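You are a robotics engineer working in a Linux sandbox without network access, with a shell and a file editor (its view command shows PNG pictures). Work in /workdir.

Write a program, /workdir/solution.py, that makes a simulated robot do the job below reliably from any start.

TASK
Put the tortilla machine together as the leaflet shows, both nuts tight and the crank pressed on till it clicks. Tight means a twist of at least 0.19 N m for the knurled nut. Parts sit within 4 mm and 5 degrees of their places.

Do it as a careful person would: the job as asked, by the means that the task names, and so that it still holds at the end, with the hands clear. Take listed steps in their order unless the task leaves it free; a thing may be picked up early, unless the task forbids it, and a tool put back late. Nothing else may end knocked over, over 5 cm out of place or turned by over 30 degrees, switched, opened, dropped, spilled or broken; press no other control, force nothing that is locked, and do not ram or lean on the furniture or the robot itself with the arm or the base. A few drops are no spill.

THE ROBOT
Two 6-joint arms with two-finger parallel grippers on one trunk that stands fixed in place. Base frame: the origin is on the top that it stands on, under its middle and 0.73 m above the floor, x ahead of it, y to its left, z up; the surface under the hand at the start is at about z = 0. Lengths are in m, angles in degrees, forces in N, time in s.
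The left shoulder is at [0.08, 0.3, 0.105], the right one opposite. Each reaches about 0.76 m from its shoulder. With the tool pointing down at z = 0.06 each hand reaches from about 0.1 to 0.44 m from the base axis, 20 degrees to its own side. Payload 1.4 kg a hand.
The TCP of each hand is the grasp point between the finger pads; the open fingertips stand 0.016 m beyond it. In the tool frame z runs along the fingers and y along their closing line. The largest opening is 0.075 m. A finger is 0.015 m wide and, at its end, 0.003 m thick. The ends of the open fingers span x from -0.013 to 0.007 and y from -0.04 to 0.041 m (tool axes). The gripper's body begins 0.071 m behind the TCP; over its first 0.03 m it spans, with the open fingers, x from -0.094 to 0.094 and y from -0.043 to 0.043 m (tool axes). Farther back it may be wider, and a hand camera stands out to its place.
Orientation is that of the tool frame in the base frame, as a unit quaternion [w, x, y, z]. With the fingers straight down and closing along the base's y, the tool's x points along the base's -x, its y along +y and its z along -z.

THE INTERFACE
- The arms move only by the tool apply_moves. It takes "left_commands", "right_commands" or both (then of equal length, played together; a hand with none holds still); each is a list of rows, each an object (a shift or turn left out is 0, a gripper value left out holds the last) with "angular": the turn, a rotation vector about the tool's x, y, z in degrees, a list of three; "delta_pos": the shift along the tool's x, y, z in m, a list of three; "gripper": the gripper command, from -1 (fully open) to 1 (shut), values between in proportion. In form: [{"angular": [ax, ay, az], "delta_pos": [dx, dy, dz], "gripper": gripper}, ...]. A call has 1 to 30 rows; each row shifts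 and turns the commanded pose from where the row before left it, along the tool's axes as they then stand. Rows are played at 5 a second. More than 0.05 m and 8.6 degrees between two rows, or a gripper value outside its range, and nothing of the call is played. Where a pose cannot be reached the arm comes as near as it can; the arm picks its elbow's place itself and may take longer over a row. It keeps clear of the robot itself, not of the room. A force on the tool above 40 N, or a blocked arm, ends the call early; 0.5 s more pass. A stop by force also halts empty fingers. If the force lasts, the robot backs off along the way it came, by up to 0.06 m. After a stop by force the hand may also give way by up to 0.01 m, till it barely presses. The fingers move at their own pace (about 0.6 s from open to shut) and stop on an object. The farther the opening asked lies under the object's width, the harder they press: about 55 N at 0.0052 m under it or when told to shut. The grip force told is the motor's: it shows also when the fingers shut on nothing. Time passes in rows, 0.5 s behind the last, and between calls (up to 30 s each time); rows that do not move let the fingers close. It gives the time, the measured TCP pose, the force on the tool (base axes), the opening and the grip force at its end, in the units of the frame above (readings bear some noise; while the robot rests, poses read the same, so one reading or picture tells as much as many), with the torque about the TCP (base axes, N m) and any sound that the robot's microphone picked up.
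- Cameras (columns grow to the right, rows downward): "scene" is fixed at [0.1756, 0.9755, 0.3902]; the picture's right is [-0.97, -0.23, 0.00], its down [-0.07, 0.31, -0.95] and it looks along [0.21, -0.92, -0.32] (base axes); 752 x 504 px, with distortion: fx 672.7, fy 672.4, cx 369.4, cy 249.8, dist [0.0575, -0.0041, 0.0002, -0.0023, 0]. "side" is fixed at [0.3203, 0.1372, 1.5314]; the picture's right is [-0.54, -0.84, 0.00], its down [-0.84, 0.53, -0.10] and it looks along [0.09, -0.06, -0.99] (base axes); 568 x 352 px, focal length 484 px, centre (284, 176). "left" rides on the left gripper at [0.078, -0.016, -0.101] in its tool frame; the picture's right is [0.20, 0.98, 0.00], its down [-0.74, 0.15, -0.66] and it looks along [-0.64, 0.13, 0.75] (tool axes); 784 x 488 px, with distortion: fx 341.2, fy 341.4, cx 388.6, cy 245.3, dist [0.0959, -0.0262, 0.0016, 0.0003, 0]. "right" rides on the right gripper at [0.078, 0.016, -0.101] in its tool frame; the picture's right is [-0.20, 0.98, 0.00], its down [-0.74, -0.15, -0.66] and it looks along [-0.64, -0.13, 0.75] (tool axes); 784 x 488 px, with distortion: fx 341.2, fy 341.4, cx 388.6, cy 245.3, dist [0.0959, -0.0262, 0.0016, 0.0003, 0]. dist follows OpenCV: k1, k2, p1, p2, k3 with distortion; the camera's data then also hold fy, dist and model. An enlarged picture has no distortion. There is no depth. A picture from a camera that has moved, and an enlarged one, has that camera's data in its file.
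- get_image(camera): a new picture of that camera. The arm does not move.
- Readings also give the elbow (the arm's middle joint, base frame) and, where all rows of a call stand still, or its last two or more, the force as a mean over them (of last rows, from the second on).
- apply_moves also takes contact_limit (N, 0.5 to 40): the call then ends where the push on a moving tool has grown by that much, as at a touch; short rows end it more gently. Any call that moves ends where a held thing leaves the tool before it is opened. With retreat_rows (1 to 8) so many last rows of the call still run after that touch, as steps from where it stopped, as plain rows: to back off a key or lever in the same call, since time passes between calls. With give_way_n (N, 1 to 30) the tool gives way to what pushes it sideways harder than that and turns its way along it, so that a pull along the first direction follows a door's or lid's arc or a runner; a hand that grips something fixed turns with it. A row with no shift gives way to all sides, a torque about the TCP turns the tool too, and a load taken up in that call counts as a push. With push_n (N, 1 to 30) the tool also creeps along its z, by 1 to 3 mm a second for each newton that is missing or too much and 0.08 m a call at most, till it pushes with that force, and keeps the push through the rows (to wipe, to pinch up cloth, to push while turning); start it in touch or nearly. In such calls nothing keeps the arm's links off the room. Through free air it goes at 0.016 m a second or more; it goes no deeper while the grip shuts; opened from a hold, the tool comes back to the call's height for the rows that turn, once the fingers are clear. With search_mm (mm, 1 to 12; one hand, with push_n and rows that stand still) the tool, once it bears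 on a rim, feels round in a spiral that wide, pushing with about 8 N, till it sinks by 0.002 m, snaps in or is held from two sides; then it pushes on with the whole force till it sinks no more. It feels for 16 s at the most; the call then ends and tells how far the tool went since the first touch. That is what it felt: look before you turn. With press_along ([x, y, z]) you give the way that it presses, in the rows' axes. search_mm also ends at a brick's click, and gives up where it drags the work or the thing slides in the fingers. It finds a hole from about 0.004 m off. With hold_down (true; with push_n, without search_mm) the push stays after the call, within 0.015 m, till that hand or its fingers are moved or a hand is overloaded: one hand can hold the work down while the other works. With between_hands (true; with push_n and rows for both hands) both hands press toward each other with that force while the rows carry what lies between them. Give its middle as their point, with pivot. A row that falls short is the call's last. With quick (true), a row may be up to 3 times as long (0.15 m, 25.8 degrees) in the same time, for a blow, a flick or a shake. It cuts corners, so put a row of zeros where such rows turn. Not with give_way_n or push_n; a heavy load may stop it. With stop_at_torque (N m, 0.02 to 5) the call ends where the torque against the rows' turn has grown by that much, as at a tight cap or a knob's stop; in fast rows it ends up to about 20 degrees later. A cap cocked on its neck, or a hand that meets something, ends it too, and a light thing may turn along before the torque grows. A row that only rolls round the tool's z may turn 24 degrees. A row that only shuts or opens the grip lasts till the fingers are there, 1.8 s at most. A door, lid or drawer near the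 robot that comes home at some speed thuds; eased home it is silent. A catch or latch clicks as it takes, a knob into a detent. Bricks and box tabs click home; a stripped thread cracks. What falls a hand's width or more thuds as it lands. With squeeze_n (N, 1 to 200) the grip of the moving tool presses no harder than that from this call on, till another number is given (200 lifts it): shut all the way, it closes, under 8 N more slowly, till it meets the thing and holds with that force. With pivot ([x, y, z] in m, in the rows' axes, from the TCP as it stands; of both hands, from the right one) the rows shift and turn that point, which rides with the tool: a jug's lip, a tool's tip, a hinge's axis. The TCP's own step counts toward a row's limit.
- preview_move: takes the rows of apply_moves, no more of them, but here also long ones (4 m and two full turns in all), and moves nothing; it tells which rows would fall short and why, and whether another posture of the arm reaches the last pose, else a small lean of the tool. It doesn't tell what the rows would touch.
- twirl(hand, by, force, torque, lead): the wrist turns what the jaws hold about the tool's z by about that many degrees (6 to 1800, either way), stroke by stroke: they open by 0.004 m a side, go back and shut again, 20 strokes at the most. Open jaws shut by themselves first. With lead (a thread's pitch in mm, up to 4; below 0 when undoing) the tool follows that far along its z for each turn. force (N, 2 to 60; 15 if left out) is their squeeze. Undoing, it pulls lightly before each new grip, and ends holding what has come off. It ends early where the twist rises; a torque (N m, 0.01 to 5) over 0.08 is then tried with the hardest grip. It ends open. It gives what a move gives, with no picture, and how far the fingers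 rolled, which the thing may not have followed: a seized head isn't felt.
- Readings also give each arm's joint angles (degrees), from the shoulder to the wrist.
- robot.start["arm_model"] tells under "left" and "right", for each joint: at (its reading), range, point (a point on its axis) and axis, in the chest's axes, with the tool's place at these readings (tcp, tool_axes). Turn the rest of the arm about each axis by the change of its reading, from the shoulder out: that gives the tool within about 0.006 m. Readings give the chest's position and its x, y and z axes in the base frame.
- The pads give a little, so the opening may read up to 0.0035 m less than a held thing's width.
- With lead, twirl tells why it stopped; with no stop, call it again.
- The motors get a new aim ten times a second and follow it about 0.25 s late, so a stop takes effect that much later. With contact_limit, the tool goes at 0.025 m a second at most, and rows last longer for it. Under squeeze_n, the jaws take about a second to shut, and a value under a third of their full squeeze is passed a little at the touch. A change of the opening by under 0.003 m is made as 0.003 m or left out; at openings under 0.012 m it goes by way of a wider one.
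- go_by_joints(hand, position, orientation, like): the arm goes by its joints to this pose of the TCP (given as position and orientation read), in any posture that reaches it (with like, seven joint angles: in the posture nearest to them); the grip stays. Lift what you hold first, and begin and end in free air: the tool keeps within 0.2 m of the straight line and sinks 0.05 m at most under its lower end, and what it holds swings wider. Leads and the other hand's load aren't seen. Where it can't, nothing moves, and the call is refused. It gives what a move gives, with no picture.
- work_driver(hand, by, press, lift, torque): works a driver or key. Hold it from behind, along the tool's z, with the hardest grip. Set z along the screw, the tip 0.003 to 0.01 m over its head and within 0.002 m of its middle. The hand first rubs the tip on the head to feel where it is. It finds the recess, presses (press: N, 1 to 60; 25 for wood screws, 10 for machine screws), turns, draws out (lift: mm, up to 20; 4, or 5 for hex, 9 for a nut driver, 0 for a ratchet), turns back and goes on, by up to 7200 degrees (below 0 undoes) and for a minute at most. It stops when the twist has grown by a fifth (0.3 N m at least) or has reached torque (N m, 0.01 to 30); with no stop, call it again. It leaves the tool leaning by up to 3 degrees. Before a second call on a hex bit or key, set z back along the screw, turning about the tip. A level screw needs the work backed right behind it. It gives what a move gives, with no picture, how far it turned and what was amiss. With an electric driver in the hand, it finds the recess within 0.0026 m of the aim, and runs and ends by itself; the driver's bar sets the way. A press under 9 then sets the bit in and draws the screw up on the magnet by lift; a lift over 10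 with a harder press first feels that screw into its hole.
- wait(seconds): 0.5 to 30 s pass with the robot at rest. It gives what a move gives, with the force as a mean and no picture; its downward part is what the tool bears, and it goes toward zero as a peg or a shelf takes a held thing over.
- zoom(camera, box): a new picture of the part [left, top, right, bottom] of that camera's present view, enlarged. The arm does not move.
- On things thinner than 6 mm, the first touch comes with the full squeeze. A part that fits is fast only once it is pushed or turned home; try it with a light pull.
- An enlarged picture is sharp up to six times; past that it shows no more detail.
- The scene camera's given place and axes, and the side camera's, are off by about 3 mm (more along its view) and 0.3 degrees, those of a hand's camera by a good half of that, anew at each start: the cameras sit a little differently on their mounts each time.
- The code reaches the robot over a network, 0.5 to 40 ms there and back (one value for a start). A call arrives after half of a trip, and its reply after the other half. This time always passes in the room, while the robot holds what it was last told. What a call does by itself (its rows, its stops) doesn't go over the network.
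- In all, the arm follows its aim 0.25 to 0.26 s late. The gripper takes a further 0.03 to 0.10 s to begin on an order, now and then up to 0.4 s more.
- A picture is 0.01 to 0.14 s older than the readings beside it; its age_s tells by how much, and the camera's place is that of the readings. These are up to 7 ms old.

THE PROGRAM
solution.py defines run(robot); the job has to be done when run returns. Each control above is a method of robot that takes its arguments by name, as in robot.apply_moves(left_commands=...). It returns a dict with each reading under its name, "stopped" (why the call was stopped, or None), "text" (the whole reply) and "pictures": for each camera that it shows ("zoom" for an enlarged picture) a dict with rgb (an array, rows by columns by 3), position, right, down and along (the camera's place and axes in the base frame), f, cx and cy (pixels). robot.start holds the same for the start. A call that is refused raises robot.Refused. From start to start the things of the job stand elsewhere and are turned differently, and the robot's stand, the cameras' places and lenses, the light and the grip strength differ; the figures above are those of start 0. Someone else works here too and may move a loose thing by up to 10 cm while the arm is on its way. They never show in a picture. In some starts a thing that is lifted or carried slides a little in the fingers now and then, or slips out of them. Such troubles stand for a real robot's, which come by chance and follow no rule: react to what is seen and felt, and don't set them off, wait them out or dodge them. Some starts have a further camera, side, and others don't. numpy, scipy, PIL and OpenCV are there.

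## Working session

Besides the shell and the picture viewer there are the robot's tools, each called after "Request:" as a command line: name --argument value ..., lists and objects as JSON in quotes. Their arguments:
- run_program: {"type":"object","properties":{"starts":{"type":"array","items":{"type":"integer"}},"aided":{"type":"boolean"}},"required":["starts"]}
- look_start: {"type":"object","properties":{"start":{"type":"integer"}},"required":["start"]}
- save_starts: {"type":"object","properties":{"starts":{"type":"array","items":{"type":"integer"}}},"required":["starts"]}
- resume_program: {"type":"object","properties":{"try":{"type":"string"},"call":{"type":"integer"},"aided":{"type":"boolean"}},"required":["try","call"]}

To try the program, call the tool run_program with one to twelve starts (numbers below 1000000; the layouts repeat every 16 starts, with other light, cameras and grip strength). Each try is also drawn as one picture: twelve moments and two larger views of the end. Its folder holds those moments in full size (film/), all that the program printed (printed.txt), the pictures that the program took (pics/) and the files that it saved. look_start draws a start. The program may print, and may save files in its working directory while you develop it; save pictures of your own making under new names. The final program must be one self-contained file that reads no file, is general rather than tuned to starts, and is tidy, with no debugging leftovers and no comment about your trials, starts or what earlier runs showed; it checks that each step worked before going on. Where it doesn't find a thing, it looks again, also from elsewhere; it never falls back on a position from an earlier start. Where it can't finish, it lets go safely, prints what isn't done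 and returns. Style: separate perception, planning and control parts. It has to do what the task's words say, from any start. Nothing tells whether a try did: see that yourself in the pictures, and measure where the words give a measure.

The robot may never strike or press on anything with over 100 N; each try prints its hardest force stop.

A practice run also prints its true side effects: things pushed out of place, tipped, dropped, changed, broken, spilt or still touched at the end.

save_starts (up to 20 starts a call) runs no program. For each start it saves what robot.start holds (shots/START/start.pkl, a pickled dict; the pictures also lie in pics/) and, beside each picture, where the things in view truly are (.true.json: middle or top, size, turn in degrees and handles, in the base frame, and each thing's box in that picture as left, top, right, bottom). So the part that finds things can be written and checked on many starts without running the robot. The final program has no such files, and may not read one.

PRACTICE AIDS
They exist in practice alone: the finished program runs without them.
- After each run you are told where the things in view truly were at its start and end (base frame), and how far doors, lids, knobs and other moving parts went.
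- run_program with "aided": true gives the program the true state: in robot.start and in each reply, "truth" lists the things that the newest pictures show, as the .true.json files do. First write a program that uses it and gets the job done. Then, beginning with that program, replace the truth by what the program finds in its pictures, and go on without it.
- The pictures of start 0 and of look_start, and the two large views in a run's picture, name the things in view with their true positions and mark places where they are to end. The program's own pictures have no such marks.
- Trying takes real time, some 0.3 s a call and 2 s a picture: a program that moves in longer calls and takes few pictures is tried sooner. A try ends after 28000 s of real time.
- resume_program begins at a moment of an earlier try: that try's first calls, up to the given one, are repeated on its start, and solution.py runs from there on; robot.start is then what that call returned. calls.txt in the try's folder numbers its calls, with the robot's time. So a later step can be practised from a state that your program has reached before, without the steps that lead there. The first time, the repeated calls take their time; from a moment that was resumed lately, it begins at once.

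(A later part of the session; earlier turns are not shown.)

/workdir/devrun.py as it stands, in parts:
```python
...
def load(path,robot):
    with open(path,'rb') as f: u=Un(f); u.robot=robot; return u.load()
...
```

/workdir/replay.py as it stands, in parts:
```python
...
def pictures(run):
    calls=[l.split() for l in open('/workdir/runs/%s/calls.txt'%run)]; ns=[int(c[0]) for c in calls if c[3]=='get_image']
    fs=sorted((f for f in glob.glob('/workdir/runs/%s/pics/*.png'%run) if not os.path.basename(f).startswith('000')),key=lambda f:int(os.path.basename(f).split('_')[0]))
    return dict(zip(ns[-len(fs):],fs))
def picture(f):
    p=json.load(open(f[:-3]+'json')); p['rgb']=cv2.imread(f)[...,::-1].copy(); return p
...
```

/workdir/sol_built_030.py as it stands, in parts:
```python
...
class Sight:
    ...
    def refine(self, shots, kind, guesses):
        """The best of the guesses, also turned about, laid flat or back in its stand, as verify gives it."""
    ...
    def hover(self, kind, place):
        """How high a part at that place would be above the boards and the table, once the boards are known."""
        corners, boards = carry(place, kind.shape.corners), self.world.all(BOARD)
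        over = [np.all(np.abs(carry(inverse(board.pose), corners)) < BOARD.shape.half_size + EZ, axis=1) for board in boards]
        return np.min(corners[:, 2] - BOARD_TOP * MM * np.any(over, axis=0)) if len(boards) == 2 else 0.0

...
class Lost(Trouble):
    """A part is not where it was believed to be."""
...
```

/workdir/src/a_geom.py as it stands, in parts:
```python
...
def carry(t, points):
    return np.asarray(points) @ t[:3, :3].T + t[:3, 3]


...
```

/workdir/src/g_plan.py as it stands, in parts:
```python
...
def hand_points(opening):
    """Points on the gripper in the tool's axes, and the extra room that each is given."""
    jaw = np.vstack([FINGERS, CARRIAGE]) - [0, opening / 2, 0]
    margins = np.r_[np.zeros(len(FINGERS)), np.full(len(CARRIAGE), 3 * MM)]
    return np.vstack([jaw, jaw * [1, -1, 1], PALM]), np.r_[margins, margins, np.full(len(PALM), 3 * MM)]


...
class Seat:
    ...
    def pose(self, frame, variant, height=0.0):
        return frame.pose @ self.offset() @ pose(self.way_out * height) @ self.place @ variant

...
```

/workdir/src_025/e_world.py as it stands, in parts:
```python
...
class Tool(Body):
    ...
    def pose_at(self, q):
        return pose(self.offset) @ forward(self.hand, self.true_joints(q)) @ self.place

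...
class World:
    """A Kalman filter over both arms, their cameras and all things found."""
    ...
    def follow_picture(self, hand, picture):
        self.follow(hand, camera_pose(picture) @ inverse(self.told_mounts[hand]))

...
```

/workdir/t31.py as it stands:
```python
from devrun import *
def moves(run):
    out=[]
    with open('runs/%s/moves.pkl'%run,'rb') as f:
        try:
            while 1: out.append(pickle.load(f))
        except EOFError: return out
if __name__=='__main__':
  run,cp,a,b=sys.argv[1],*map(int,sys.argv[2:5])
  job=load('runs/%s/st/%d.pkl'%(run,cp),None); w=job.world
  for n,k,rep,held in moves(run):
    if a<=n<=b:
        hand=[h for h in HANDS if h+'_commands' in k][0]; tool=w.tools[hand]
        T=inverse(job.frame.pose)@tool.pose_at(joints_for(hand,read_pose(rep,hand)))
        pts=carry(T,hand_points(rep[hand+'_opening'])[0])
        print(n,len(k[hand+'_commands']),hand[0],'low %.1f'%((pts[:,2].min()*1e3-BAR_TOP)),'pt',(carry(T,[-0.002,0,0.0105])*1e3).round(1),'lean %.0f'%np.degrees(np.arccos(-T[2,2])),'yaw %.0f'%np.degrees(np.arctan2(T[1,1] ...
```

Request:
run_program --starts '[100,101,102,103,104,105,106,107,108]'

```text
start 100: the program ran to its end; ended at 957 s after 512 calls; force stops 0; side effects: none; picture: runs/030_start100/film.png
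truly, at the start (base frame, m): tortilla machine frame middle [0.325, -0.005, 0.062], turned -90.0 degrees; white roller middle [0.375, 0.303, 0.035], turned -180.0 degrees; blue roller middle [0.295, 0.314, 0.035], turned -180.0 degrees; bearing bar middle [0.44, 0.19, 0.022], turned -90.0 degrees; bearing bar middle [0.44, 0.138, 0.022], turned -90.0 degrees; gear guard middle [0.469, 0.335, 0.058], turned 0.0 degrees; dough hopper middle [0.471, -0.251, 0.034], turned -96.0 degrees; hopper lid middle [0.431, -0.46, 0.025], turned 90.0 degrees; tortilla slide middle [0.345, -0.23, 0.023], turned -96.0 degrees; knurled nut middle [0.446, 0.249, 0.016], turned 143.0 degrees; knurled nut middle [0.236, 0.229, 0.008], turned -120.0 degrees; machine crank middle [0.331, -0.387, 0.018], turned -6.0 degrees; parts board middle [0.38, 0.265, 0.02], turned -90.0 degrees; parts board middle [0.393, -0.31, 0.004], turned -96.0 degrees; tortilla machine leaflet middle [0.62, 0.242, 0.133], turned -90.0 degrees; glass cloth middle [0.665, -0.242, 0.151], its own corners [[0.763, -0.305, 0.049], [0.587, -0.167, 0.047], [0.576, -0.179, 0.05], [0.745, -0.32, 0.05]], 13% lying open
truly, at the end (base frame, m): tortilla machine frame middle [0.325, -0.005, 0.062], turned -90.0 degrees; white roller middle [0.349, -0.023, 0.08], turned -180.0 degrees; blue roller middle [0.302, -0.013, 0.08], turned -180.0 degrees; bearing bar middle [0.325, -0.086, 0.099], turned -90.0 degrees; bearing bar middle [0.324, 0.05, 0.1], turned -90.0 degrees; gear guard middle [0.324, 0.072, 0.061], turned -90.0 degrees; dough hopper middle [0.325, -0.019, 0.131], turned -90.0 degrees; hopper lid middle [0.324, -0.019, 0.168], turned 90.0 degrees; tortilla slide middle [0.321, -0.018, 0.027], turned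 -90.0 degrees; knurled nut middle [0.325, -0.085, 0.12], turned 58.0 degrees; knurled nut middle [0.325, 0.051, 0.12], turned 125.0 degrees; machine crank middle [0.347, -0.135, 0.054], turned 180.0 degrees; parts board middle [0.393, -0.31, 0.004], turned -96.0 degrees; parts board middle [0.38, 0.265, 0.02], turned -90.0 degrees; pot cloth middle [0.656, -0.484, 0.222], its own corners [[0.739, -0.402, 0.134], [0.563, -0.532, 0.12], [0.57, -0.562, 0.143], [0.751, -0.427, 0.127]], 14% lying open; second towel arm middle [0.657, -0.356, 0.28], turned to 77.0 degrees (shut 0.0, open 122.0)
truly, parts that move: second towel arm turns from 0 (shut) to 122 (open) degrees: 77 at the start, 77 to 77 on the way, 77 at the end; lowest towel arm turns from 0 (shut) to 122 (open) degrees: 42 at the start, 42 to 42 on the way, 42 at the end
nut: the nut is not where it was
The tortilla machine is put together.

start 101: the program ran to its end; ended at 962 s after 531 calls; force stops 0; side effects: none; picture: runs/030_start101/film.png
truly, at the start (base frame, m): tortilla machine frame middle [0.325, 0.045, 0.062], turned -90.0 degrees; white roller middle [0.375, 0.353, 0.035], turned -180.0 degrees; blue roller middle [0.295, 0.364, 0.035], turned -180.0 degrees; bearing bar middle [0.44, 0.24, 0.022], turned -90.0 degrees; bearing bar middle [0.44, 0.188, 0.022], turned -90.0 degrees; gear guard middle [0.469, 0.385, 0.058], turned 0.0 degrees; dough hopper middle [0.485, -0.192, 0.034], turned -98.0 degrees; hopper lid middle [0.51, -0.352, 0.025], turned 50.0 degrees; tortilla slide middle [0.36, -0.167, 0.023], turned -98.0 degrees; knurled nut middle [0.345, 0.2, 0.016], turned -90.0 degrees; knurled nut middle [0.289, 0.2, 0.016], turned -90.0 degrees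; machine crank middle [0.342, -0.324, 0.018], turned -8.0 degrees; parts board middle [0.38, 0.315, 0.02], turned -90.0 degrees; parts board middle [0.406, -0.249, 0.004], turned -98.0 degrees; tortilla machine leaflet middle [0.625, 0.3, 0.133], turned -90.0 degrees; glass cloth middle [0.665, -0.192, 0.151], its own corners [[0.763, -0.255, 0.049], [0.587, -0.117, 0.047], [0.576, -0.129, 0.05], [0.745, -0.27, 0.05]], 13% lying open
truly, at the end (base frame, m): tortilla machine frame middle [0.325, 0.045, 0.062], turned -90.0 degrees; white roller middle [0.349, 0.028, 0.08], turned 180.0 degrees; blue roller middle [0.301, 0.037, 0.08], turned -180.0 degrees; bearing bar middle [0.325, -0.036, 0.099], turned -90.0 degrees; bearing bar middle [0.326, 0.1, 0.099], turned -90.0 degrees; gear guard middle [0.325, 0.123, 0.062], turned -90.0 degrees; dough hopper middle [0.326, 0.033, 0.131], turned -90.0 degrees; hopper lid middle [0.327, 0.034, 0.168], turned 89.0 degrees; tortilla slide middle [0.321, 0.032, 0.027], turned -90.0 degrees; knurled nut middle [0.325, 0.101, 0.12], turned -116.0 degrees; knurled nut middle [0.325, -0.035, 0.12], turned -165.0 degrees; machine crank middle [0.349, -0.085, 0.054], turned 179.0 degrees; parts board middle [0.38, 0.315, 0.02], turned -90.0 degrees; parts board middle [0.406, -0.249, 0.004], turned -98.0 degrees; pot cloth middle [0.656, -0.434, 0.222], its own corners [[0.739, -0.352, 0.134], [0.563, -0.482, 0.12], [0.57, -0.512, 0.143], [0.751, -0.377, 0.127]], 14% lying open; tortilla machine leaflet middle [0.625, 0.3, 0.133], turned -90.0 degrees
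truly, parts that move: second towel arm turns from 0 (shut) to 122 (open) degrees: 77 at the start, 77 to 77 on the way, 77 at the end; third towel arm turns from 0 (shut) to 122 (open) degrees: 117 at the start, 117 to 117 on the way, 117 at the end; lowest towel arm turns from 0 (shut) to 122 (open) degrees: 42 at the start, 42 to 42 on the way, 42 at the end
The tortilla machine is put together.

start 102: the program ran to its end; ended at 903 s after 496 calls; force stops 0; side effects: none; picture: runs/030_start102/film.png
truly, at the start (base frame, m): tortilla machine frame middle [0.325, -0.055, 0.062], turned -90.0 degrees; white roller middle [0.375, 0.253, 0.035], turned -180.0 degrees; blue roller middle [0.295, 0.264, 0.035], turned -180.0 degrees; bearing bar middle [0.44, 0.14, 0.022], turned -90.0 degrees; bearing bar middle [0.463, 0.06, 0.018], turned -37.0 degrees; gear guard middle [0.469, 0.285, 0.058], turned 0.0 degrees; dough hopper middle [0.509, -0.26, 0.033], turned 93.0 degrees; hopper lid middle [0.488, -0.516, 0.025], turned 171.0 degrees; tortilla slide middle [0.353, -0.321, 0.023], turned -82.0 degrees; knurled nut middle [0.428, 0.274, 0.016], turned 168.0 degrees; knurled nut middle [0.289, 0.1, 0.016], turned -90.0 degrees; machine crank middle [0.378, -0.478, 0.018], turned 8.0 degrees; parts board middle [0.38, 0.215, 0.02], turned -90.0 degrees; parts board middle [0.42, -0.388, 0.004], turned -82.0 degrees; tortilla machine leaflet middle [0.623, 0.184, 0.133], turned -90.0 degrees; glass cloth middle [0.665, -0.292, 0.151], its own corners [[0.763, -0.355, 0.049], [0.587, -0.217, 0.047], [0.576, -0.229, 0.05], [0.745, -0.37, 0.05]], 13% lying open
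truly, at the end (base frame, m): tortilla machine frame middle [0.325, -0.055, 0.062], turned -90.0 degrees; white roller middle [0.349, -0.072, 0.08], turned 180.0 degrees; blue roller middle [0.301, -0.064, 0.08], turned -180.0 degrees; bearing bar middle [0.324, -0.135, 0.099], turned -90.0 degrees; bearing bar middle [0.325, 0.001, 0.099], turned 90.0 degrees; gear guard middle [0.325, 0.022, 0.061], turned -90.0 degrees; dough hopper middle [0.325, -0.067, 0.131], turned 90.0 degrees; hopper lid middle [0.325, -0.067, 0.168], turned -91.0 degrees; tortilla slide middle [0.32, -0.067, 0.027], turned -91.0 degrees; knurled nut middle [0.325, 0.001, 0.12], turned 151.0 degrees; knurled nut middle [0.325, -0.135, 0.12], turned -87.0 degrees; machine crank middle [0.348, -0.185, 0.054], turned 179.0 degrees; parts board middle [0.42, -0.388, 0.004], turned -82.0 degrees; parts board middle [0.38, 0.215, 0.02], turned -90.0 degrees; second towel arm middle [0.657, -0.406, 0.28], turned to 77.0 degrees (shut 0.0, open 122.0); pot cloth middle [0.656, -0.534, 0.222], its own corners [[0.739, -0.452, 0.134], [0.563, -0.582, 0.12], [0.57, -0.612, 0.143], [0.751, -0.477, 0.127]], 14% lying open
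truly, parts that move: second towel arm turns from 0 (shut) to 122 (open) degrees: 77 at the start, 77 to 77 on the way, 77 at the end; lowest towel arm turns from 0 (shut) to 122 (open) degrees: 42 at the start, 42 to 42 on the way, 42 at the end; third towel arm turns from 0 (shut) to 122 (open) degrees: 117 at the start, 117 to 117 on the way, 117 at the end
The tortilla machine is put together.

start 103: the program ran to its end; ended at 973 s after 538 calls; force stops 0; side effects: none; picture: runs/030_start103/film.png
truly, at the start (base frame, m): tortilla machine frame middle [0.325, 0.045, 0.062], turned -90.0 degrees; white roller middle [0.375, 0.353, 0.035], turned -180.0 degrees; blue roller middle [0.295, 0.364, 0.035], turned -180.0 degrees; bearing bar middle [0.44, 0.24, 0.022], turned -90.0 degrees; bearing bar middle [0.44, 0.188, 0.022], turned -90.0 degrees; gear guard middle [0.469, 0.385, 0.058], turned 0.0 degrees; dough hopper middle [0.474, -0.188, 0.034], turned -101.0 degrees; hopper lid middle [0.502, -0.361, 0.024], turned -110.0 degrees; tortilla slide middle [0.351, -0.158, 0.023], turned -101.0 degrees; knurled nut middle [0.464, 0.287, 0.016], turned -69.0 degrees; knurled nut middle [0.289, 0.2, 0.016], turned -90.0 degrees; machine crank middle [0.324, -0.314, 0.018], turned -11.0 degrees; parts board middle [0.38, 0.315, 0.02], turned -90.0 degrees; parts board middle [0.393, -0.242, 0.004], turned -101.0 degrees; tortilla machine leaflet middle [0.621, 0.288, 0.133], turned -90.0 degrees; glass cloth middle [0.665, -0.192, 0.151], its own corners [[0.763, -0.255, 0.049], [0.587, -0.117, 0.047], [0.576, -0.129, 0.05], [0.745, -0.27, 0.05]], 13% lying open
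truly, at the end (base frame, m): tortilla machine frame middle [0.325, 0.045, 0.062], turned -90.0 degrees; white roller middle [0.349, 0.027, 0.08], turned -180.0 degrees; blue roller middle [0.302, 0.037, 0.08], turned 180.0 degrees; bearing bar middle [0.325, 0.1, 0.099], turned -90.0 degrees; bearing bar middle [0.325, -0.036, 0.099], turned -90.0 degrees; gear guard middle [0.325, 0.123, 0.062], turned -90.0 degrees; dough hopper middle [0.326, 0.032, 0.131], turned -90.0 degrees; hopper lid middle [0.327, 0.033, 0.168], turned -90.0 degrees; tortilla slide middle [0.321, 0.032, 0.027], turned -90.0 degrees; knurled nut middle [0.325, 0.101, 0.12], turned 104.0 degrees; knurled nut middle [0.325, -0.035, 0.12], turned -3.0 degrees; machine crank middle [0.349, -0.085, 0.054], turned 179.0 degrees; parts board middle [0.38, 0.315, 0.02], turned -90.0 degrees; parts board middle [0.393, -0.242, 0.004], turned -101.0 degrees; tortilla machine leaflet middle [0.621, 0.288, 0.133], turned -90.0 degrees; pot cloth middle [0.656, -0.434, 0.222], its own corners [[0.739, -0.352, 0.134], [0.563, -0.482, 0.12], [0.57, -0.512, 0.143], [0.751, -0.377, 0.127]], 14% lying open
truly, parts that move: second towel arm turns from 0 (shut) to 122 (open) degrees: 77 at the start, 77 to 77 on the way, 77 at the end; third towel arm turns from 0 (shut) to 122 (open) degrees: 117 at the start, 117 to 117 on the way, 117 at the end; lowest towel arm turns from 0 (shut) to 122 (open) degrees: 42 at the start, 42 to 42 on the way, 42 at the end
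The tortilla machine is put together.

start 104: the program ran to its end; ended at 1105 s after 602 calls; force stops 0; side effects: none; picture: runs/030_start104/film.png
truly, at the start (base frame, m): tortilla machine frame middle [0.325, 0.045, 0.062], turned -90.0 degrees; white roller middle [0.375, 0.353, 0.035], turned -180.0 degrees; blue roller middle [0.295, 0.364, 0.035], turned -180.0 degrees; bearing bar middle [0.44, 0.24, 0.022], turned -90.0 degrees; bearing bar middle [0.44, 0.188, 0.022], turned -90.0 degrees; gear guard middle [0.469, 0.385, 0.058], turned 0.0 degrees; dough hopper middle [0.475, -0.177, 0.034], turned -95.0 degrees; hopper lid middle [0.506, -0.371, 0.025], turned -35.0 degrees; tortilla slide middle [0.349, -0.159, 0.023], turned -95.0 degrees; knurled nut middle [0.345, 0.2, 0.016], turned -90.0 degrees; knurled nut middle [0.289, 0.2, 0.016], turned -90.0 degrees; machine crank middle [0.338, -0.316, 0.018], turned -5.0 degrees; parts board middle [0.38, 0.315, 0.02], turned -90.0 degrees; parts board middle [0.399, -0.239, 0.004], turned -95.0 degrees; tortilla machine leaflet middle [0.625, 0.3, 0.133], turned -90.0 degrees; glass cloth middle [0.665, -0.192, 0.151], its own corners [[0.763, -0.255, 0.049], [0.587, -0.117, 0.047], [0.576, -0.129, 0.05], [0.745, -0.27, 0.05]], 13% lying open
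truly, at the end (base frame, m): tortilla machine frame middle [0.325, 0.045, 0.062], turned -90.0 degrees; white roller middle [0.349, 0.028, 0.08], turned 180.0 degrees; blue roller middle [0.302, 0.039, 0.08], turned -180.0 degrees; bearing bar middle [0.325, -0.035, 0.099], turned -90.0 degrees; bearing bar middle [0.325, 0.101, 0.1], turned -90.0 degrees; gear guard middle [0.324, 0.122, 0.061], turned -90.0 degrees; dough hopper middle [0.326, 0.034, 0.131], turned -90.0 degrees; hopper lid middle [0.325, 0.035, 0.168], turned -90.0 degrees; tortilla slide middle [0.321, 0.032, 0.027], turned -90.0 degrees; knurled nut middle [0.325, 0.101, 0.12], turned -84.0 degrees; knurled nut middle [0.325, -0.035, 0.12], turned -16.0 degrees; machine crank middle [0.349, -0.085, 0.054], turned 178.0 degrees; parts board middle [0.38, 0.315, 0.02], turned -90.0 degrees; parts board middle [0.399, -0.239, 0.004], turned -95.0 degrees; tortilla machine leaflet middle [0.625, 0.3, 0.133], turned -90.0 degrees; pot cloth middle [0.656, -0.434, 0.222], its own corners [[0.739, -0.352, 0.134], [0.563, -0.482, 0.12], [0.57, -0.512, 0.143], [0.751, -0.377, 0.127]], 14% lying open
truly, parts that move: second towel arm turns from 0 (shut) to 122 (open) degrees: 77 at the start, 77 to 77 on the way, 77 at the end; third towel arm turns from 0 (shut) to 122 (open) degrees: 117 at the start, 117 to 117 on the way, 117 at the end; lowest towel arm turns from 0 (shut) to 122 (open) degrees: 42 at the start, 42 to 42 on the way, 42 at the end
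The tortilla machine is put together.

start 105: the program ran to its end; ended at 1040 s after 564 calls; force stops 0; side effects: none; picture: runs/030_start105/film.png
truly, at the start (base frame, m): tortilla machine frame middle [0.325, 0.045, 0.062], turned -90.0 degrees; white roller middle [0.375, 0.353, 0.035], turned -180.0 degrees; blue roller middle [0.295, 0.364, 0.035], turned -180.0 degrees; bearing bar middle [0.427, 0.308, 0.022], turned -1.0 degrees; bearing bar middle [0.44, 0.188, 0.022], turned -90.0 degrees; gear guard middle [0.469, 0.385, 0.058], turned 0.0 degrees; dough hopper middle [0.471, -0.13, 0.033], turned 92.0 degrees; hopper lid middle [0.497, -0.362, 0.025], turned 48.0 degrees; tortilla slide middle [0.332, -0.172, 0.023], turned -92.0 degrees; knurled nut middle [0.469, 0.279, 0.016], turned 105.0 degrees; knurled nut middle [0.289, 0.2, 0.016], turned -90.0 degrees; machine crank middle [0.329, -0.33, 0.018], turned -2.0 degrees; parts board middle [0.38, 0.315, 0.02], turned -90.0 degrees; parts board middle [0.386, -0.249, 0.004], turned -92.0 degrees; tortilla machine leaflet middle [0.621, 0.279, 0.133], turned -91.0 degrees; glass cloth middle [0.665, -0.192, 0.151], its own corners [[0.763, -0.255, 0.049], [0.587, -0.117, 0.047], [0.576, -0.129, 0.05], [0.745, -0.27, 0.05]], 13% lying open
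truly, at the end (base frame, m): tortilla machine frame middle [0.325, 0.045, 0.062], turned -90.0 degrees; white roller middle [0.349, 0.028, 0.08], turned -180.0 degrees; blue roller middle [0.302, 0.036, 0.08], turned -180.0 degrees; bearing bar middle [0.325, 0.102, 0.099], turned 90.0 degrees; bearing bar middle [0.325, -0.034, 0.099], turned -90.0 degrees; gear guard middle [0.325, 0.122, 0.061], turned -90.0 degrees; dough hopper middle [0.326, 0.035, 0.131], turned 90.0 degrees; hopper lid middle [0.327, 0.035, 0.167], turned 90.0 degrees; tortilla slide middle [0.321, 0.032, 0.027], turned -90.0 degrees; knurled nut middle [0.325, 0.101, 0.12], turned -128.0 degrees; machine crank middle [0.348, -0.085, 0.054], turned 180.0 degrees; parts board middle [0.38, 0.315, 0.02], turned -90.0 degrees; parts board middle [0.386, -0.249, 0.004], turned -92.0 degrees; tortilla machine leaflet middle [0.621, 0.279, 0.133], turned -91.0 degrees; pot cloth middle [0.656, -0.434, 0.222], its own corners [[0.739, -0.352, 0.134], [0.563, -0.482, 0.12], [0.57, -0.512, 0.143], [0.751, -0.377, 0.127]], 14% lying open; second towel arm middle [0.657, -0.306, 0.28], turned to 77.0 degrees (shut 0.0, open 122.0)
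truly, parts that move: second towel arm turns from 0 (shut) to 122 (open) degrees: 77 at the start, 77 to 77 on the way, 77 at the end; lowest towel arm turns from 0 (shut) to 122 (open) degrees: 42 at the start, 42 to 42 on the way, 42 at the end
The tortilla machine is put together.

start 106: the program ran to its end; ended at 937 s after 509 calls; force stops 0; side effects: none; picture: runs/030_start106/film.png
truly, at the start (base frame, m): tortilla machine frame middle [0.325, 0.045, 0.062], turned -90.0 degrees; white roller middle [0.375, 0.353, 0.035], turned -180.0 degrees; blue roller middle [0.295, 0.364, 0.035], turned -180.0 degrees; bearing bar middle [0.44, 0.24, 0.022], turned -90.0 degrees; bearing bar middle [0.44, 0.188, 0.022], turned -90.0 degrees; gear guard middle [0.469, 0.385, 0.058], turned 0.0 degrees; dough hopper middle [0.475, -0.2, 0.034], turned -101.0 degrees; hopper lid middle [0.488, -0.421, 0.025], turned 137.0 degrees; tortilla slide middle [0.351, -0.17, 0.023], turned -101.0 degrees; knurled nut middle [0.456, 0.287, 0.016], turned 112.0 degrees; knurled nut middle [0.157, 0.163, 0.008], turned -97.0 degrees; machine crank middle [0.325, -0.325, 0.018], turned -11.0 degrees; parts board middle [0.38, 0.315, 0.02], turned -90.0 degrees; parts board middle [0.393, -0.254, 0.004], turned -101.0 degrees; tortilla machine leaflet middle [0.618, 0.294, 0.133], turned -90.0 degrees; glass cloth middle [0.665, -0.192, 0.151], its own corners [[0.763, -0.255, 0.049], [0.587, -0.117, 0.047], [0.576, -0.129, 0.05], [0.745, -0.27, 0.05]], 13% lying open
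truly, at the end (base frame, m): tortilla machine frame middle [0.325, 0.045, 0.062], turned -90.0 degrees; white roller middle [0.349, 0.028, 0.08], turned 180.0 degrees; blue roller middle [0.302, 0.037, 0.08], turned -180.0 degrees; bearing bar middle [0.325, -0.034, 0.099], turned -90.0 degrees; bearing bar middle [0.326, 0.102, 0.099], turned -90.0 degrees; gear guard middle [0.324, 0.122, 0.061], turned -90.0 degrees; dough hopper middle [0.326, 0.033, 0.131], turned -90.0 degrees; hopper lid middle [0.325, 0.032, 0.167], turned -90.0 degrees; tortilla slide middle [0.32, 0.032, 0.027], turned -91.0 degrees; knurled nut middle [0.325, 0.101, 0.12], turned -94.0 degrees; knurled nut middle [0.325, -0.035, 0.12], turned -179.0 degrees; parts board middle [0.38, 0.315, 0.02], turned -90.0 degrees; parts board middle [0.393, -0.254, 0.004], turned -101.0 degrees; tortilla machine leaflet middle [0.618, 0.294, 0.133], turned -90.0 degrees; pot cloth middle [0.656, -0.434, 0.222], its own corners [[0.739, -0.352, 0.134], [0.563, -0.482, 0.12], [0.57, -0.512, 0.143], [0.751, -0.377, 0.127]], 14% lying open; second towel arm middle [0.657, -0.306, 0.28], turned to 77.0 degrees (shut 0.0, open 122.0)
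truly, parts that move: second towel arm turns from 0 (shut) to 122 (open) degrees: 77 at the start, 77 to 77 on the way, 77 at the end; lowest towel arm turns from 0 (shut) to 122 (open) degrees: 42 at the start, 42 to 42 on the way, 42 at the end; third towel arm turns from 0 (shut) to 122 (open) degrees: 117 at the start, 117 to 117 on the way, 117 at the end
The tortilla machine is put together.

start 107: the program ran to its end; ended at 301 s after 175 calls; force stops 0; side effects: none; picture: runs/030_start107/film.png
truly, at the start (base frame, m): tortilla machine frame middle [0.325, 0.145, 0.062], turned -90.0 degrees; white roller middle [0.375, 0.453, 0.035], turned -180.0 degrees; blue roller middle [0.295, 0.464, 0.035], turned -180.0 degrees; bearing bar middle [0.44, 0.34, 0.022], turned -90.0 degrees; bearing bar middle [0.418, 0.282, 0.022], turned 60.0 degrees; gear guard middle [0.469, 0.485, 0.058], turned 0.0 degrees; dough hopper middle [0.483, -0.015, 0.031], turned -114.0 degrees; hopper lid middle [0.458, -0.304, 0.025], turned 176.0 degrees; tortilla slide middle [0.323, -0.1, 0.023], turned -90.0 degrees; knurled nut middle [0.345, 0.3, 0.016], turned -90.0 degrees; knurled nut middle [0.289, 0.3, 0.016], turned -90.0 degrees; machine crank middle [0.326, -0.258, 0.018], turned 0.0 degrees; parts board middle [0.38, 0.415, 0.02], turned -90.0 degrees; parts board middle [0.38, -0.175, 0.004], turned -90.0 degrees; tortilla machine leaflet middle [0.619, 0.388, 0.133], turned -90.0 degrees; pot cloth middle [0.656, -0.334, 0.222], its own corners [[0.739, -0.252, 0.134], [0.563, -0.382, 0.12], [0.57, -0.412, 0.143], [0.751, -0.277, 0.127]], 14% lying open
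truly, at the end (base frame, m): tortilla machine frame middle [0.325, 0.145, 0.062], turned -90.0 degrees; white roller middle [0.348, 0.126, 0.08], turned -180.0 degrees; blue roller middle [0.301, 0.137, 0.08], turned 180.0 degrees; bearing bar middle [0.325, 0.065, 0.1], turned -90.0 degrees; bearing bar middle [0.453, 0.333, 0.022], turned -138.0 degrees; gear guard middle [0.469, 0.485, 0.058], turned 0.0 degrees; dough hopper middle [0.483, -0.015, 0.031], turned -114.0 degrees; hopper lid middle [0.458, -0.304, 0.025], turned 176.0 degrees; tortilla slide middle [0.323, -0.1, 0.023], turned -90.0 degrees; knurled nut middle [0.345, 0.3, 0.016], turned -90.0 degrees; knurled nut middle [0.289, 0.3, 0.016], turned -90.0 degrees; machine crank middle [0.326, -0.258, 0.018], turned 0.0 degrees; parts board middle [0.38, 0.415, 0.02], turned -90.0 degrees; parts board middle [0.38, -0.175, 0.004], turned -90.0 degrees; tortilla machine leaflet middle [0.619, 0.388, 0.133], turned -90.0 degrees; pot cloth middle [0.656, -0.334, 0.222], its own corners [[0.739, -0.252, 0.134], [0.563, -0.382, 0.12], [0.57, -0.412, 0.143], [0.751, -0.277, 0.127]], 14% lying open
truly, parts that move: second towel arm turns from 0 (shut) to 122 (open) degrees: 77 at the start, 77 to 77 on the way, 77 at the end
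bearing bar: the bearing bar is not where it was
bearing bar: the left hand was stopped (stopped in row 1 (left hand): the held thing left the tool; the commanded pose is now the measured one)
bearing bar: the bearing bar is not where it was
bearing bar: the bearing bar cannot be gripped where it seems to lie
bearing bar: the bearing bar is not where it was
bearing bar: the bearing bar cannot be gripped where it seems to lie
Not done: bearing bar, nut, nut, gear guard, hopper, lid, slide, crank

start 108: the program ran to its end; ended at 926 s after 519 calls; force stops 0; side effects: none; picture: runs/030_start108/film.png
truly, at the start (base frame, m): tortilla machine frame middle [0.325, 0.145, 0.062], turned -90.0 degrees; white roller middle [0.375, 0.453, 0.035], turned -180.0 degrees; blue roller middle [0.295, 0.464, 0.035], turned -180.0 degrees; bearing bar middle [0.44, 0.34, 0.022], turned -90.0 degrees; bearing bar middle [0.44, 0.288, 0.022], turned -90.0 degrees; gear guard middle [0.469, 0.485, 0.058], turned 0.0 degrees; dough hopper middle [0.476, -0.136, 0.034], turned -92.0 degrees; hopper lid middle [0.438, -0.308, 0.025], turned -96.0 degrees; tortilla slide middle [0.349, -0.125, 0.023], turned -92.0 degrees; knurled nut middle [0.427, 0.387, 0.016], turned 108.0 degrees; knurled nut middle [0.289, 0.3, 0.016], turned -90.0 degrees; machine crank middle [0.348, -0.284, 0.018], turned -2.0 degrees; parts board middle [0.404, -0.202, 0.004], turned -92.0 degrees; parts board middle [0.38, 0.415, 0.02], turned -90.0 degrees; tortilla machine leaflet middle [0.623, 0.414, 0.133], turned -89.0 degrees; pot cloth middle [0.656, -0.334, 0.222], its own corners [[0.739, -0.252, 0.134], [0.563, -0.382, 0.12], [0.57, -0.412, 0.143], [0.751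, -0.277, 0.127]], 14% lying open
truly, at the end (base frame, m): tortilla machine frame middle [0.325, 0.145, 0.062], turned -90.0 degrees; white roller middle [0.349, 0.124, 0.08], turned -180.0 degrees; blue roller middle [0.302, 0.138, 0.08], turned 180.0 degrees; bearing bar middle [0.325, 0.201, 0.099], turned -90.0 degrees; bearing bar middle [0.325, 0.065, 0.099], turned -91.0 degrees; gear guard middle [0.325, 0.222, 0.061], turned -90.0 degrees; dough hopper middle [0.326, 0.133, 0.131], turned -91.0 degrees; hopper lid middle [0.325, 0.133, 0.168], turned -91.0 degrees; tortilla slide middle [0.321, 0.132, 0.027], turned -90.0 degrees; knurled nut middle [0.325, 0.065, 0.12], turned -100.0 degrees; knurled nut middle [0.325, 0.201, 0.12], turned 112.0 degrees; machine crank middle [0.347, 0.012, 0.054], turned 180.0 degrees; parts board middle [0.38, 0.415, 0.02], turned -90.0 degrees; parts board middle [0.404, -0.202, 0.004], turned -92.0 degrees; tortilla machine leaflet middle [0.623, 0.414, 0.133], turned -89.0 degrees; pot cloth middle [0.656, -0.334, 0.222], its own corners [[0.739, -0.252, 0.134], [0.563, -0.382, 0.12], [0.57, -0.412, 0.143], [0.751, -0.277, 0.127]], 14% lying open
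truly, parts that move: second towel arm turns from 0 (shut) to 122 (open) degrees: 77 at the start, 77 to 77 on the way, 77 at the end; third towel arm turns from 0 (shut) to 122 (open) degrees: 117 at the start, 117 to 117 on the way, 117 at the end; lowest towel arm turns from 0 (shut) to 122 (open) degrees: 42 at the start, 42 to 42 on the way, 42 at the end
The tortilla machine is put together.
```

```bash
cd /workdir
awk '{print $1,$2,$4,$5}' runs/030_start107/calls.txt | sed -n 85,175p | tr '\n' ';' | cut -c1-3500; sed -n 100,103p runs/030_start107/calls.txt | cut -c1-250
```

```text
85 153.2 apply_moves ;86 155.1 apply_moves ;87 155.1 get_image ;88 156.7 apply_moves ;89 157.6 apply_moves ;90 158.6 apply_moves ;91 159.5 apply_moves ;92 160.4 apply_moves ;93 161.3 apply_moves ;94 161.3 get_image ;95 163.0 apply_moves ;96 164.5 apply_moves ;97 164.5 get_image ;98 170.9 apply_moves ;99 170.9 get_image ;100 172.9 apply_moves ;101 172.9 get_image ;102 175.2 apply_moves ;103 176.7 apply_moves ;104 178.6 apply_moves ;105 179.8 apply_moves ;106 181.5 apply_moves ;107 181.5 get_image ;108 186.5 apply_moves ;109 186.5 get_image ;110 188.9 apply_moves ;111 189.8 apply_moves ;112 191.8 apply_moves ;113 193.7 apply_moves ;114 193.7 get_image ;115 195.0 apply_moves ;116 195.9 apply_moves ;117 196.9 apply_moves ;118 197.8 apply_moves ;119 198.7 apply_moves ;120 199.6 apply_moves ;121 199.6 get_image ;122 201.4 apply_moves ;123 202.9 apply_moves ;124 202.9 get_image ;125 207.9 apply_moves ;126 207.9 get_image ;127 210.0 apply_moves ;128 210.0 get_image ;129 212.5 apply_moves ;130 214.1 apply_moves ;131 215.2 apply_moves ;132 216.9 apply_moves ;133 217.2 apply_moves ;134 218.2 apply_moves ;135 220.3 apply_moves ;136 220.3 get_image ;137 222.6 apply_moves ;138 222.6 get_image ;139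 225.3 apply_moves ;140 225.3 get_image ;141 232.3 apply_moves ;142 232.3 get_image ;143 234.9 apply_moves ;144 234.9 get_image ;145 237.4 apply_moves ;146 237.4 get_image ;147 241.0 apply_moves ;148 241.0 get_image ;149 248.5 apply_moves ;150 248.5 get_image ;151 251.2 apply_moves ;152 255.0 apply_moves ;153 255.0 get_image ;154 259.3 apply_moves ;155 261.0 apply_moves ;156 261.0 get_image ;157 263.2 apply_moves ;158 263.2 get_image ;159 265.6 apply_moves ;160 265.6 get_image ;161 272.7 apply_moves ;162 272.7 get_image ;163 277.4 apply_moves ;164 277.4 get_image ;165 281.1 apply_moves ;166 281.1 get_image ;167 283.4 apply_moves ;168 283.4 get_image ;169 290.5 apply_moves ;170 290.5 get_image ;171 293.2 apply_moves ;172 296.6 apply_moves ;173 296.6 get_image ;174 298.0 apply_moves ;175 301.3 apply_moves ;
100 172.9 s apply_moves
101 172.9 s get_image
102 175.2 s apply_moves
103 176.7 s apply_moves
```

View /workdir/runs/030_start107/film.png

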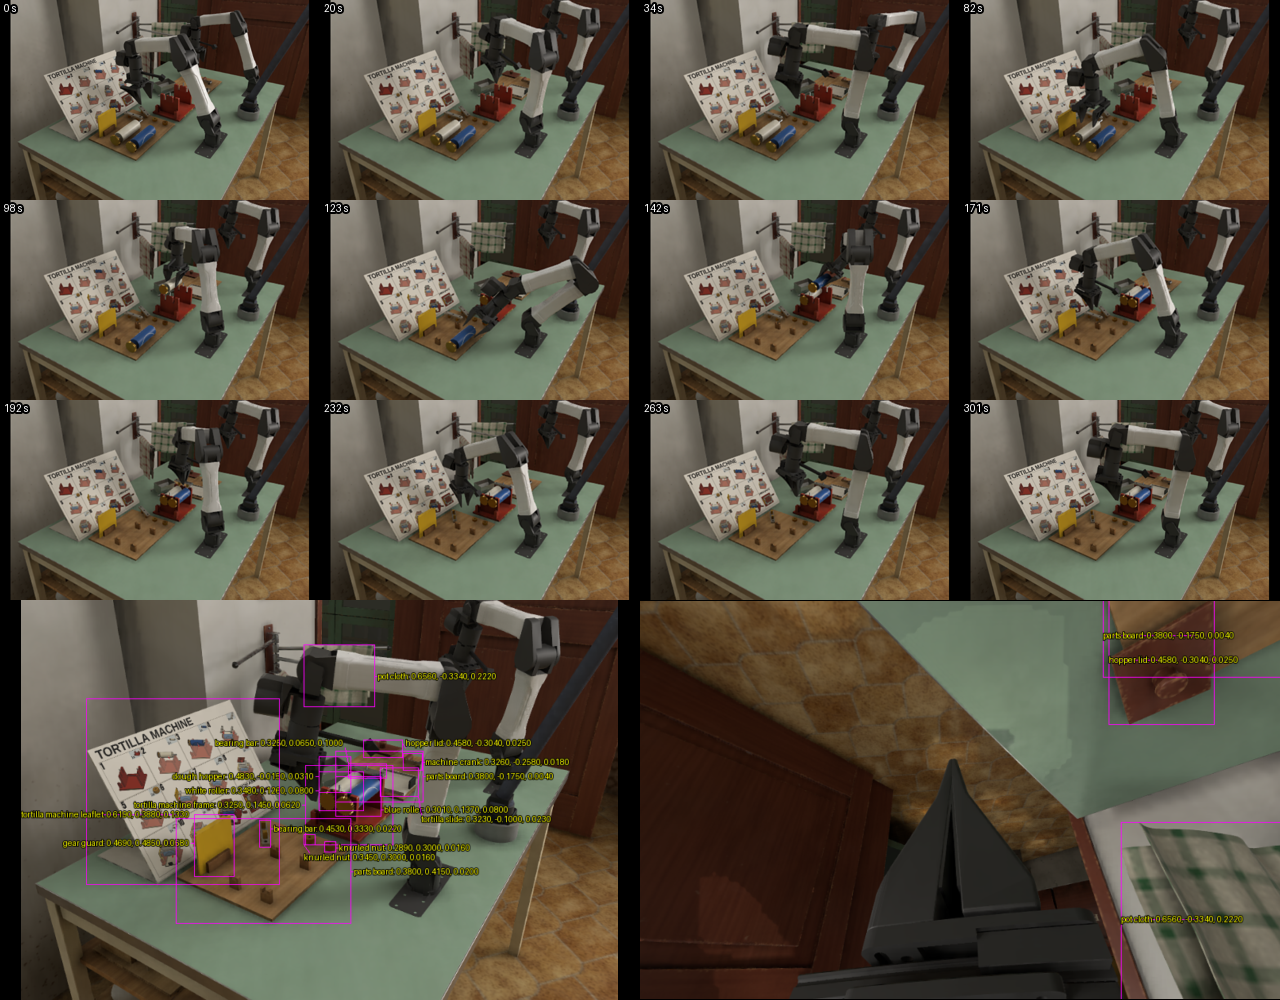

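```bash
cd /workdir && python crop.py 030_start107 126:0,0,784,488 128 136 138 140 142 144 146 148 150 153 156
```

```text
(no output)
```

View /workdir/v/a.jpg

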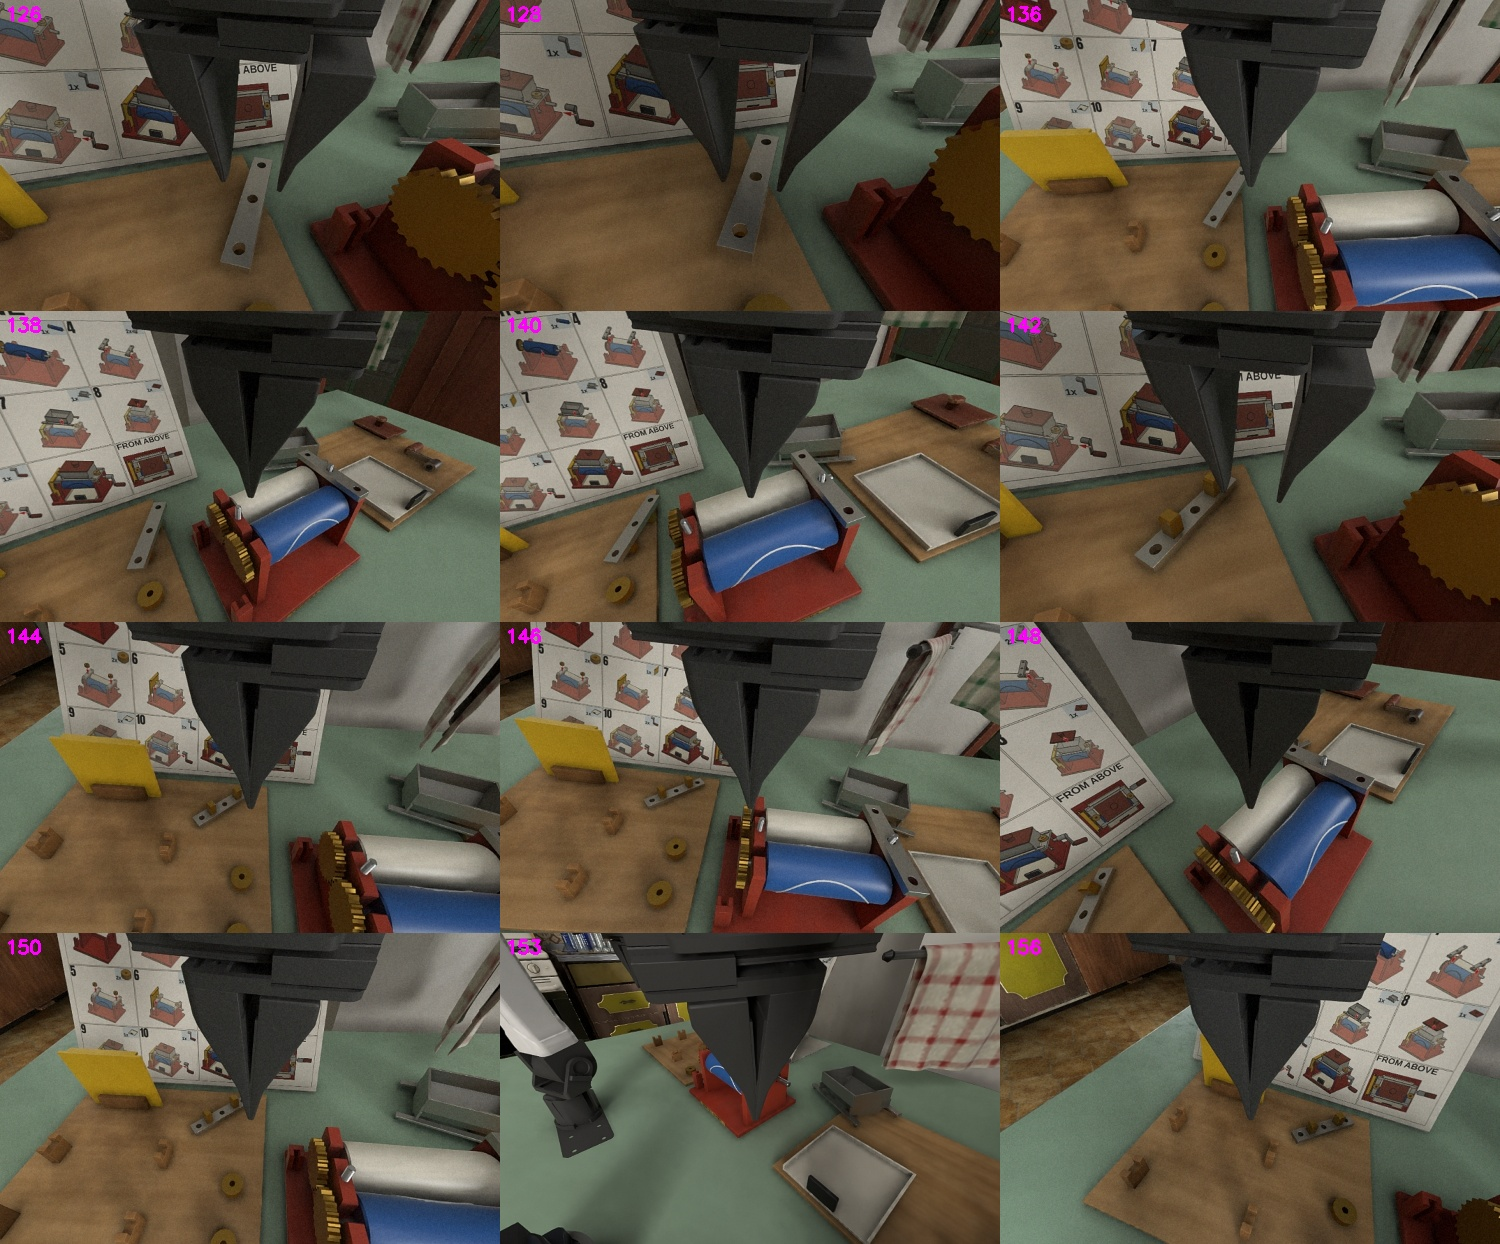

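```bash
cd /workdir && cat > t53.py <<'E'
from replay import *
P=pictures('030_start107'); st=pickle.load(open('shots/11/start.pkl','rb')); w=World(st); t=w.tools['left']
qs={}
for n in (126,128,136,138,140,142):
    w.follow_picture('left',picture(P[n])); qs[n]=t.q.copy(); print(n,t.q.round(),(t.pose[:3,3]*1e3).round())
for s in np.linspace(0,1,6):
    q=qs[140]+s*(qs[142]-qs[140]); pts=carry(t.pose_at(q),hand_points(0.032)[0]); print(s,(pts[pts[:,2].argmin()]*1e3).round())
E
python t53.py; python crop.py 030_start107 128:250,150,550,420 136:250,200,500,400 138:130,260,330,440 140:110,250,310,420 142:180,220,430,420
```

```text
126 [  2.  14.  97.  57.  84. -25.] [406. 288.  84.]
128 [  3.  17. 100.  51.  85. -24.] [413. 286.  53.]
136 [ 8.  5. 84. 84. 88. -7.] [330. 260. 186.]
138 [ 22.  -8.  92.  83.  85. -20.] [276. 213. 208.]
140 [38.  6. 82. 85. 96.  9.] [284. 137. 189.]
142 [  2.  16.  96.  57.  84. -24.] [411. 288.  79.]
0.0 [273. 124. 172.]
0.2 [305. 143. 151.]
0.4 [335. 168. 130.]
0.6000000000000001 [362. 199. 108.]
0.8 [400. 265.  85.]
1.0 [417. 305.  63.]
```

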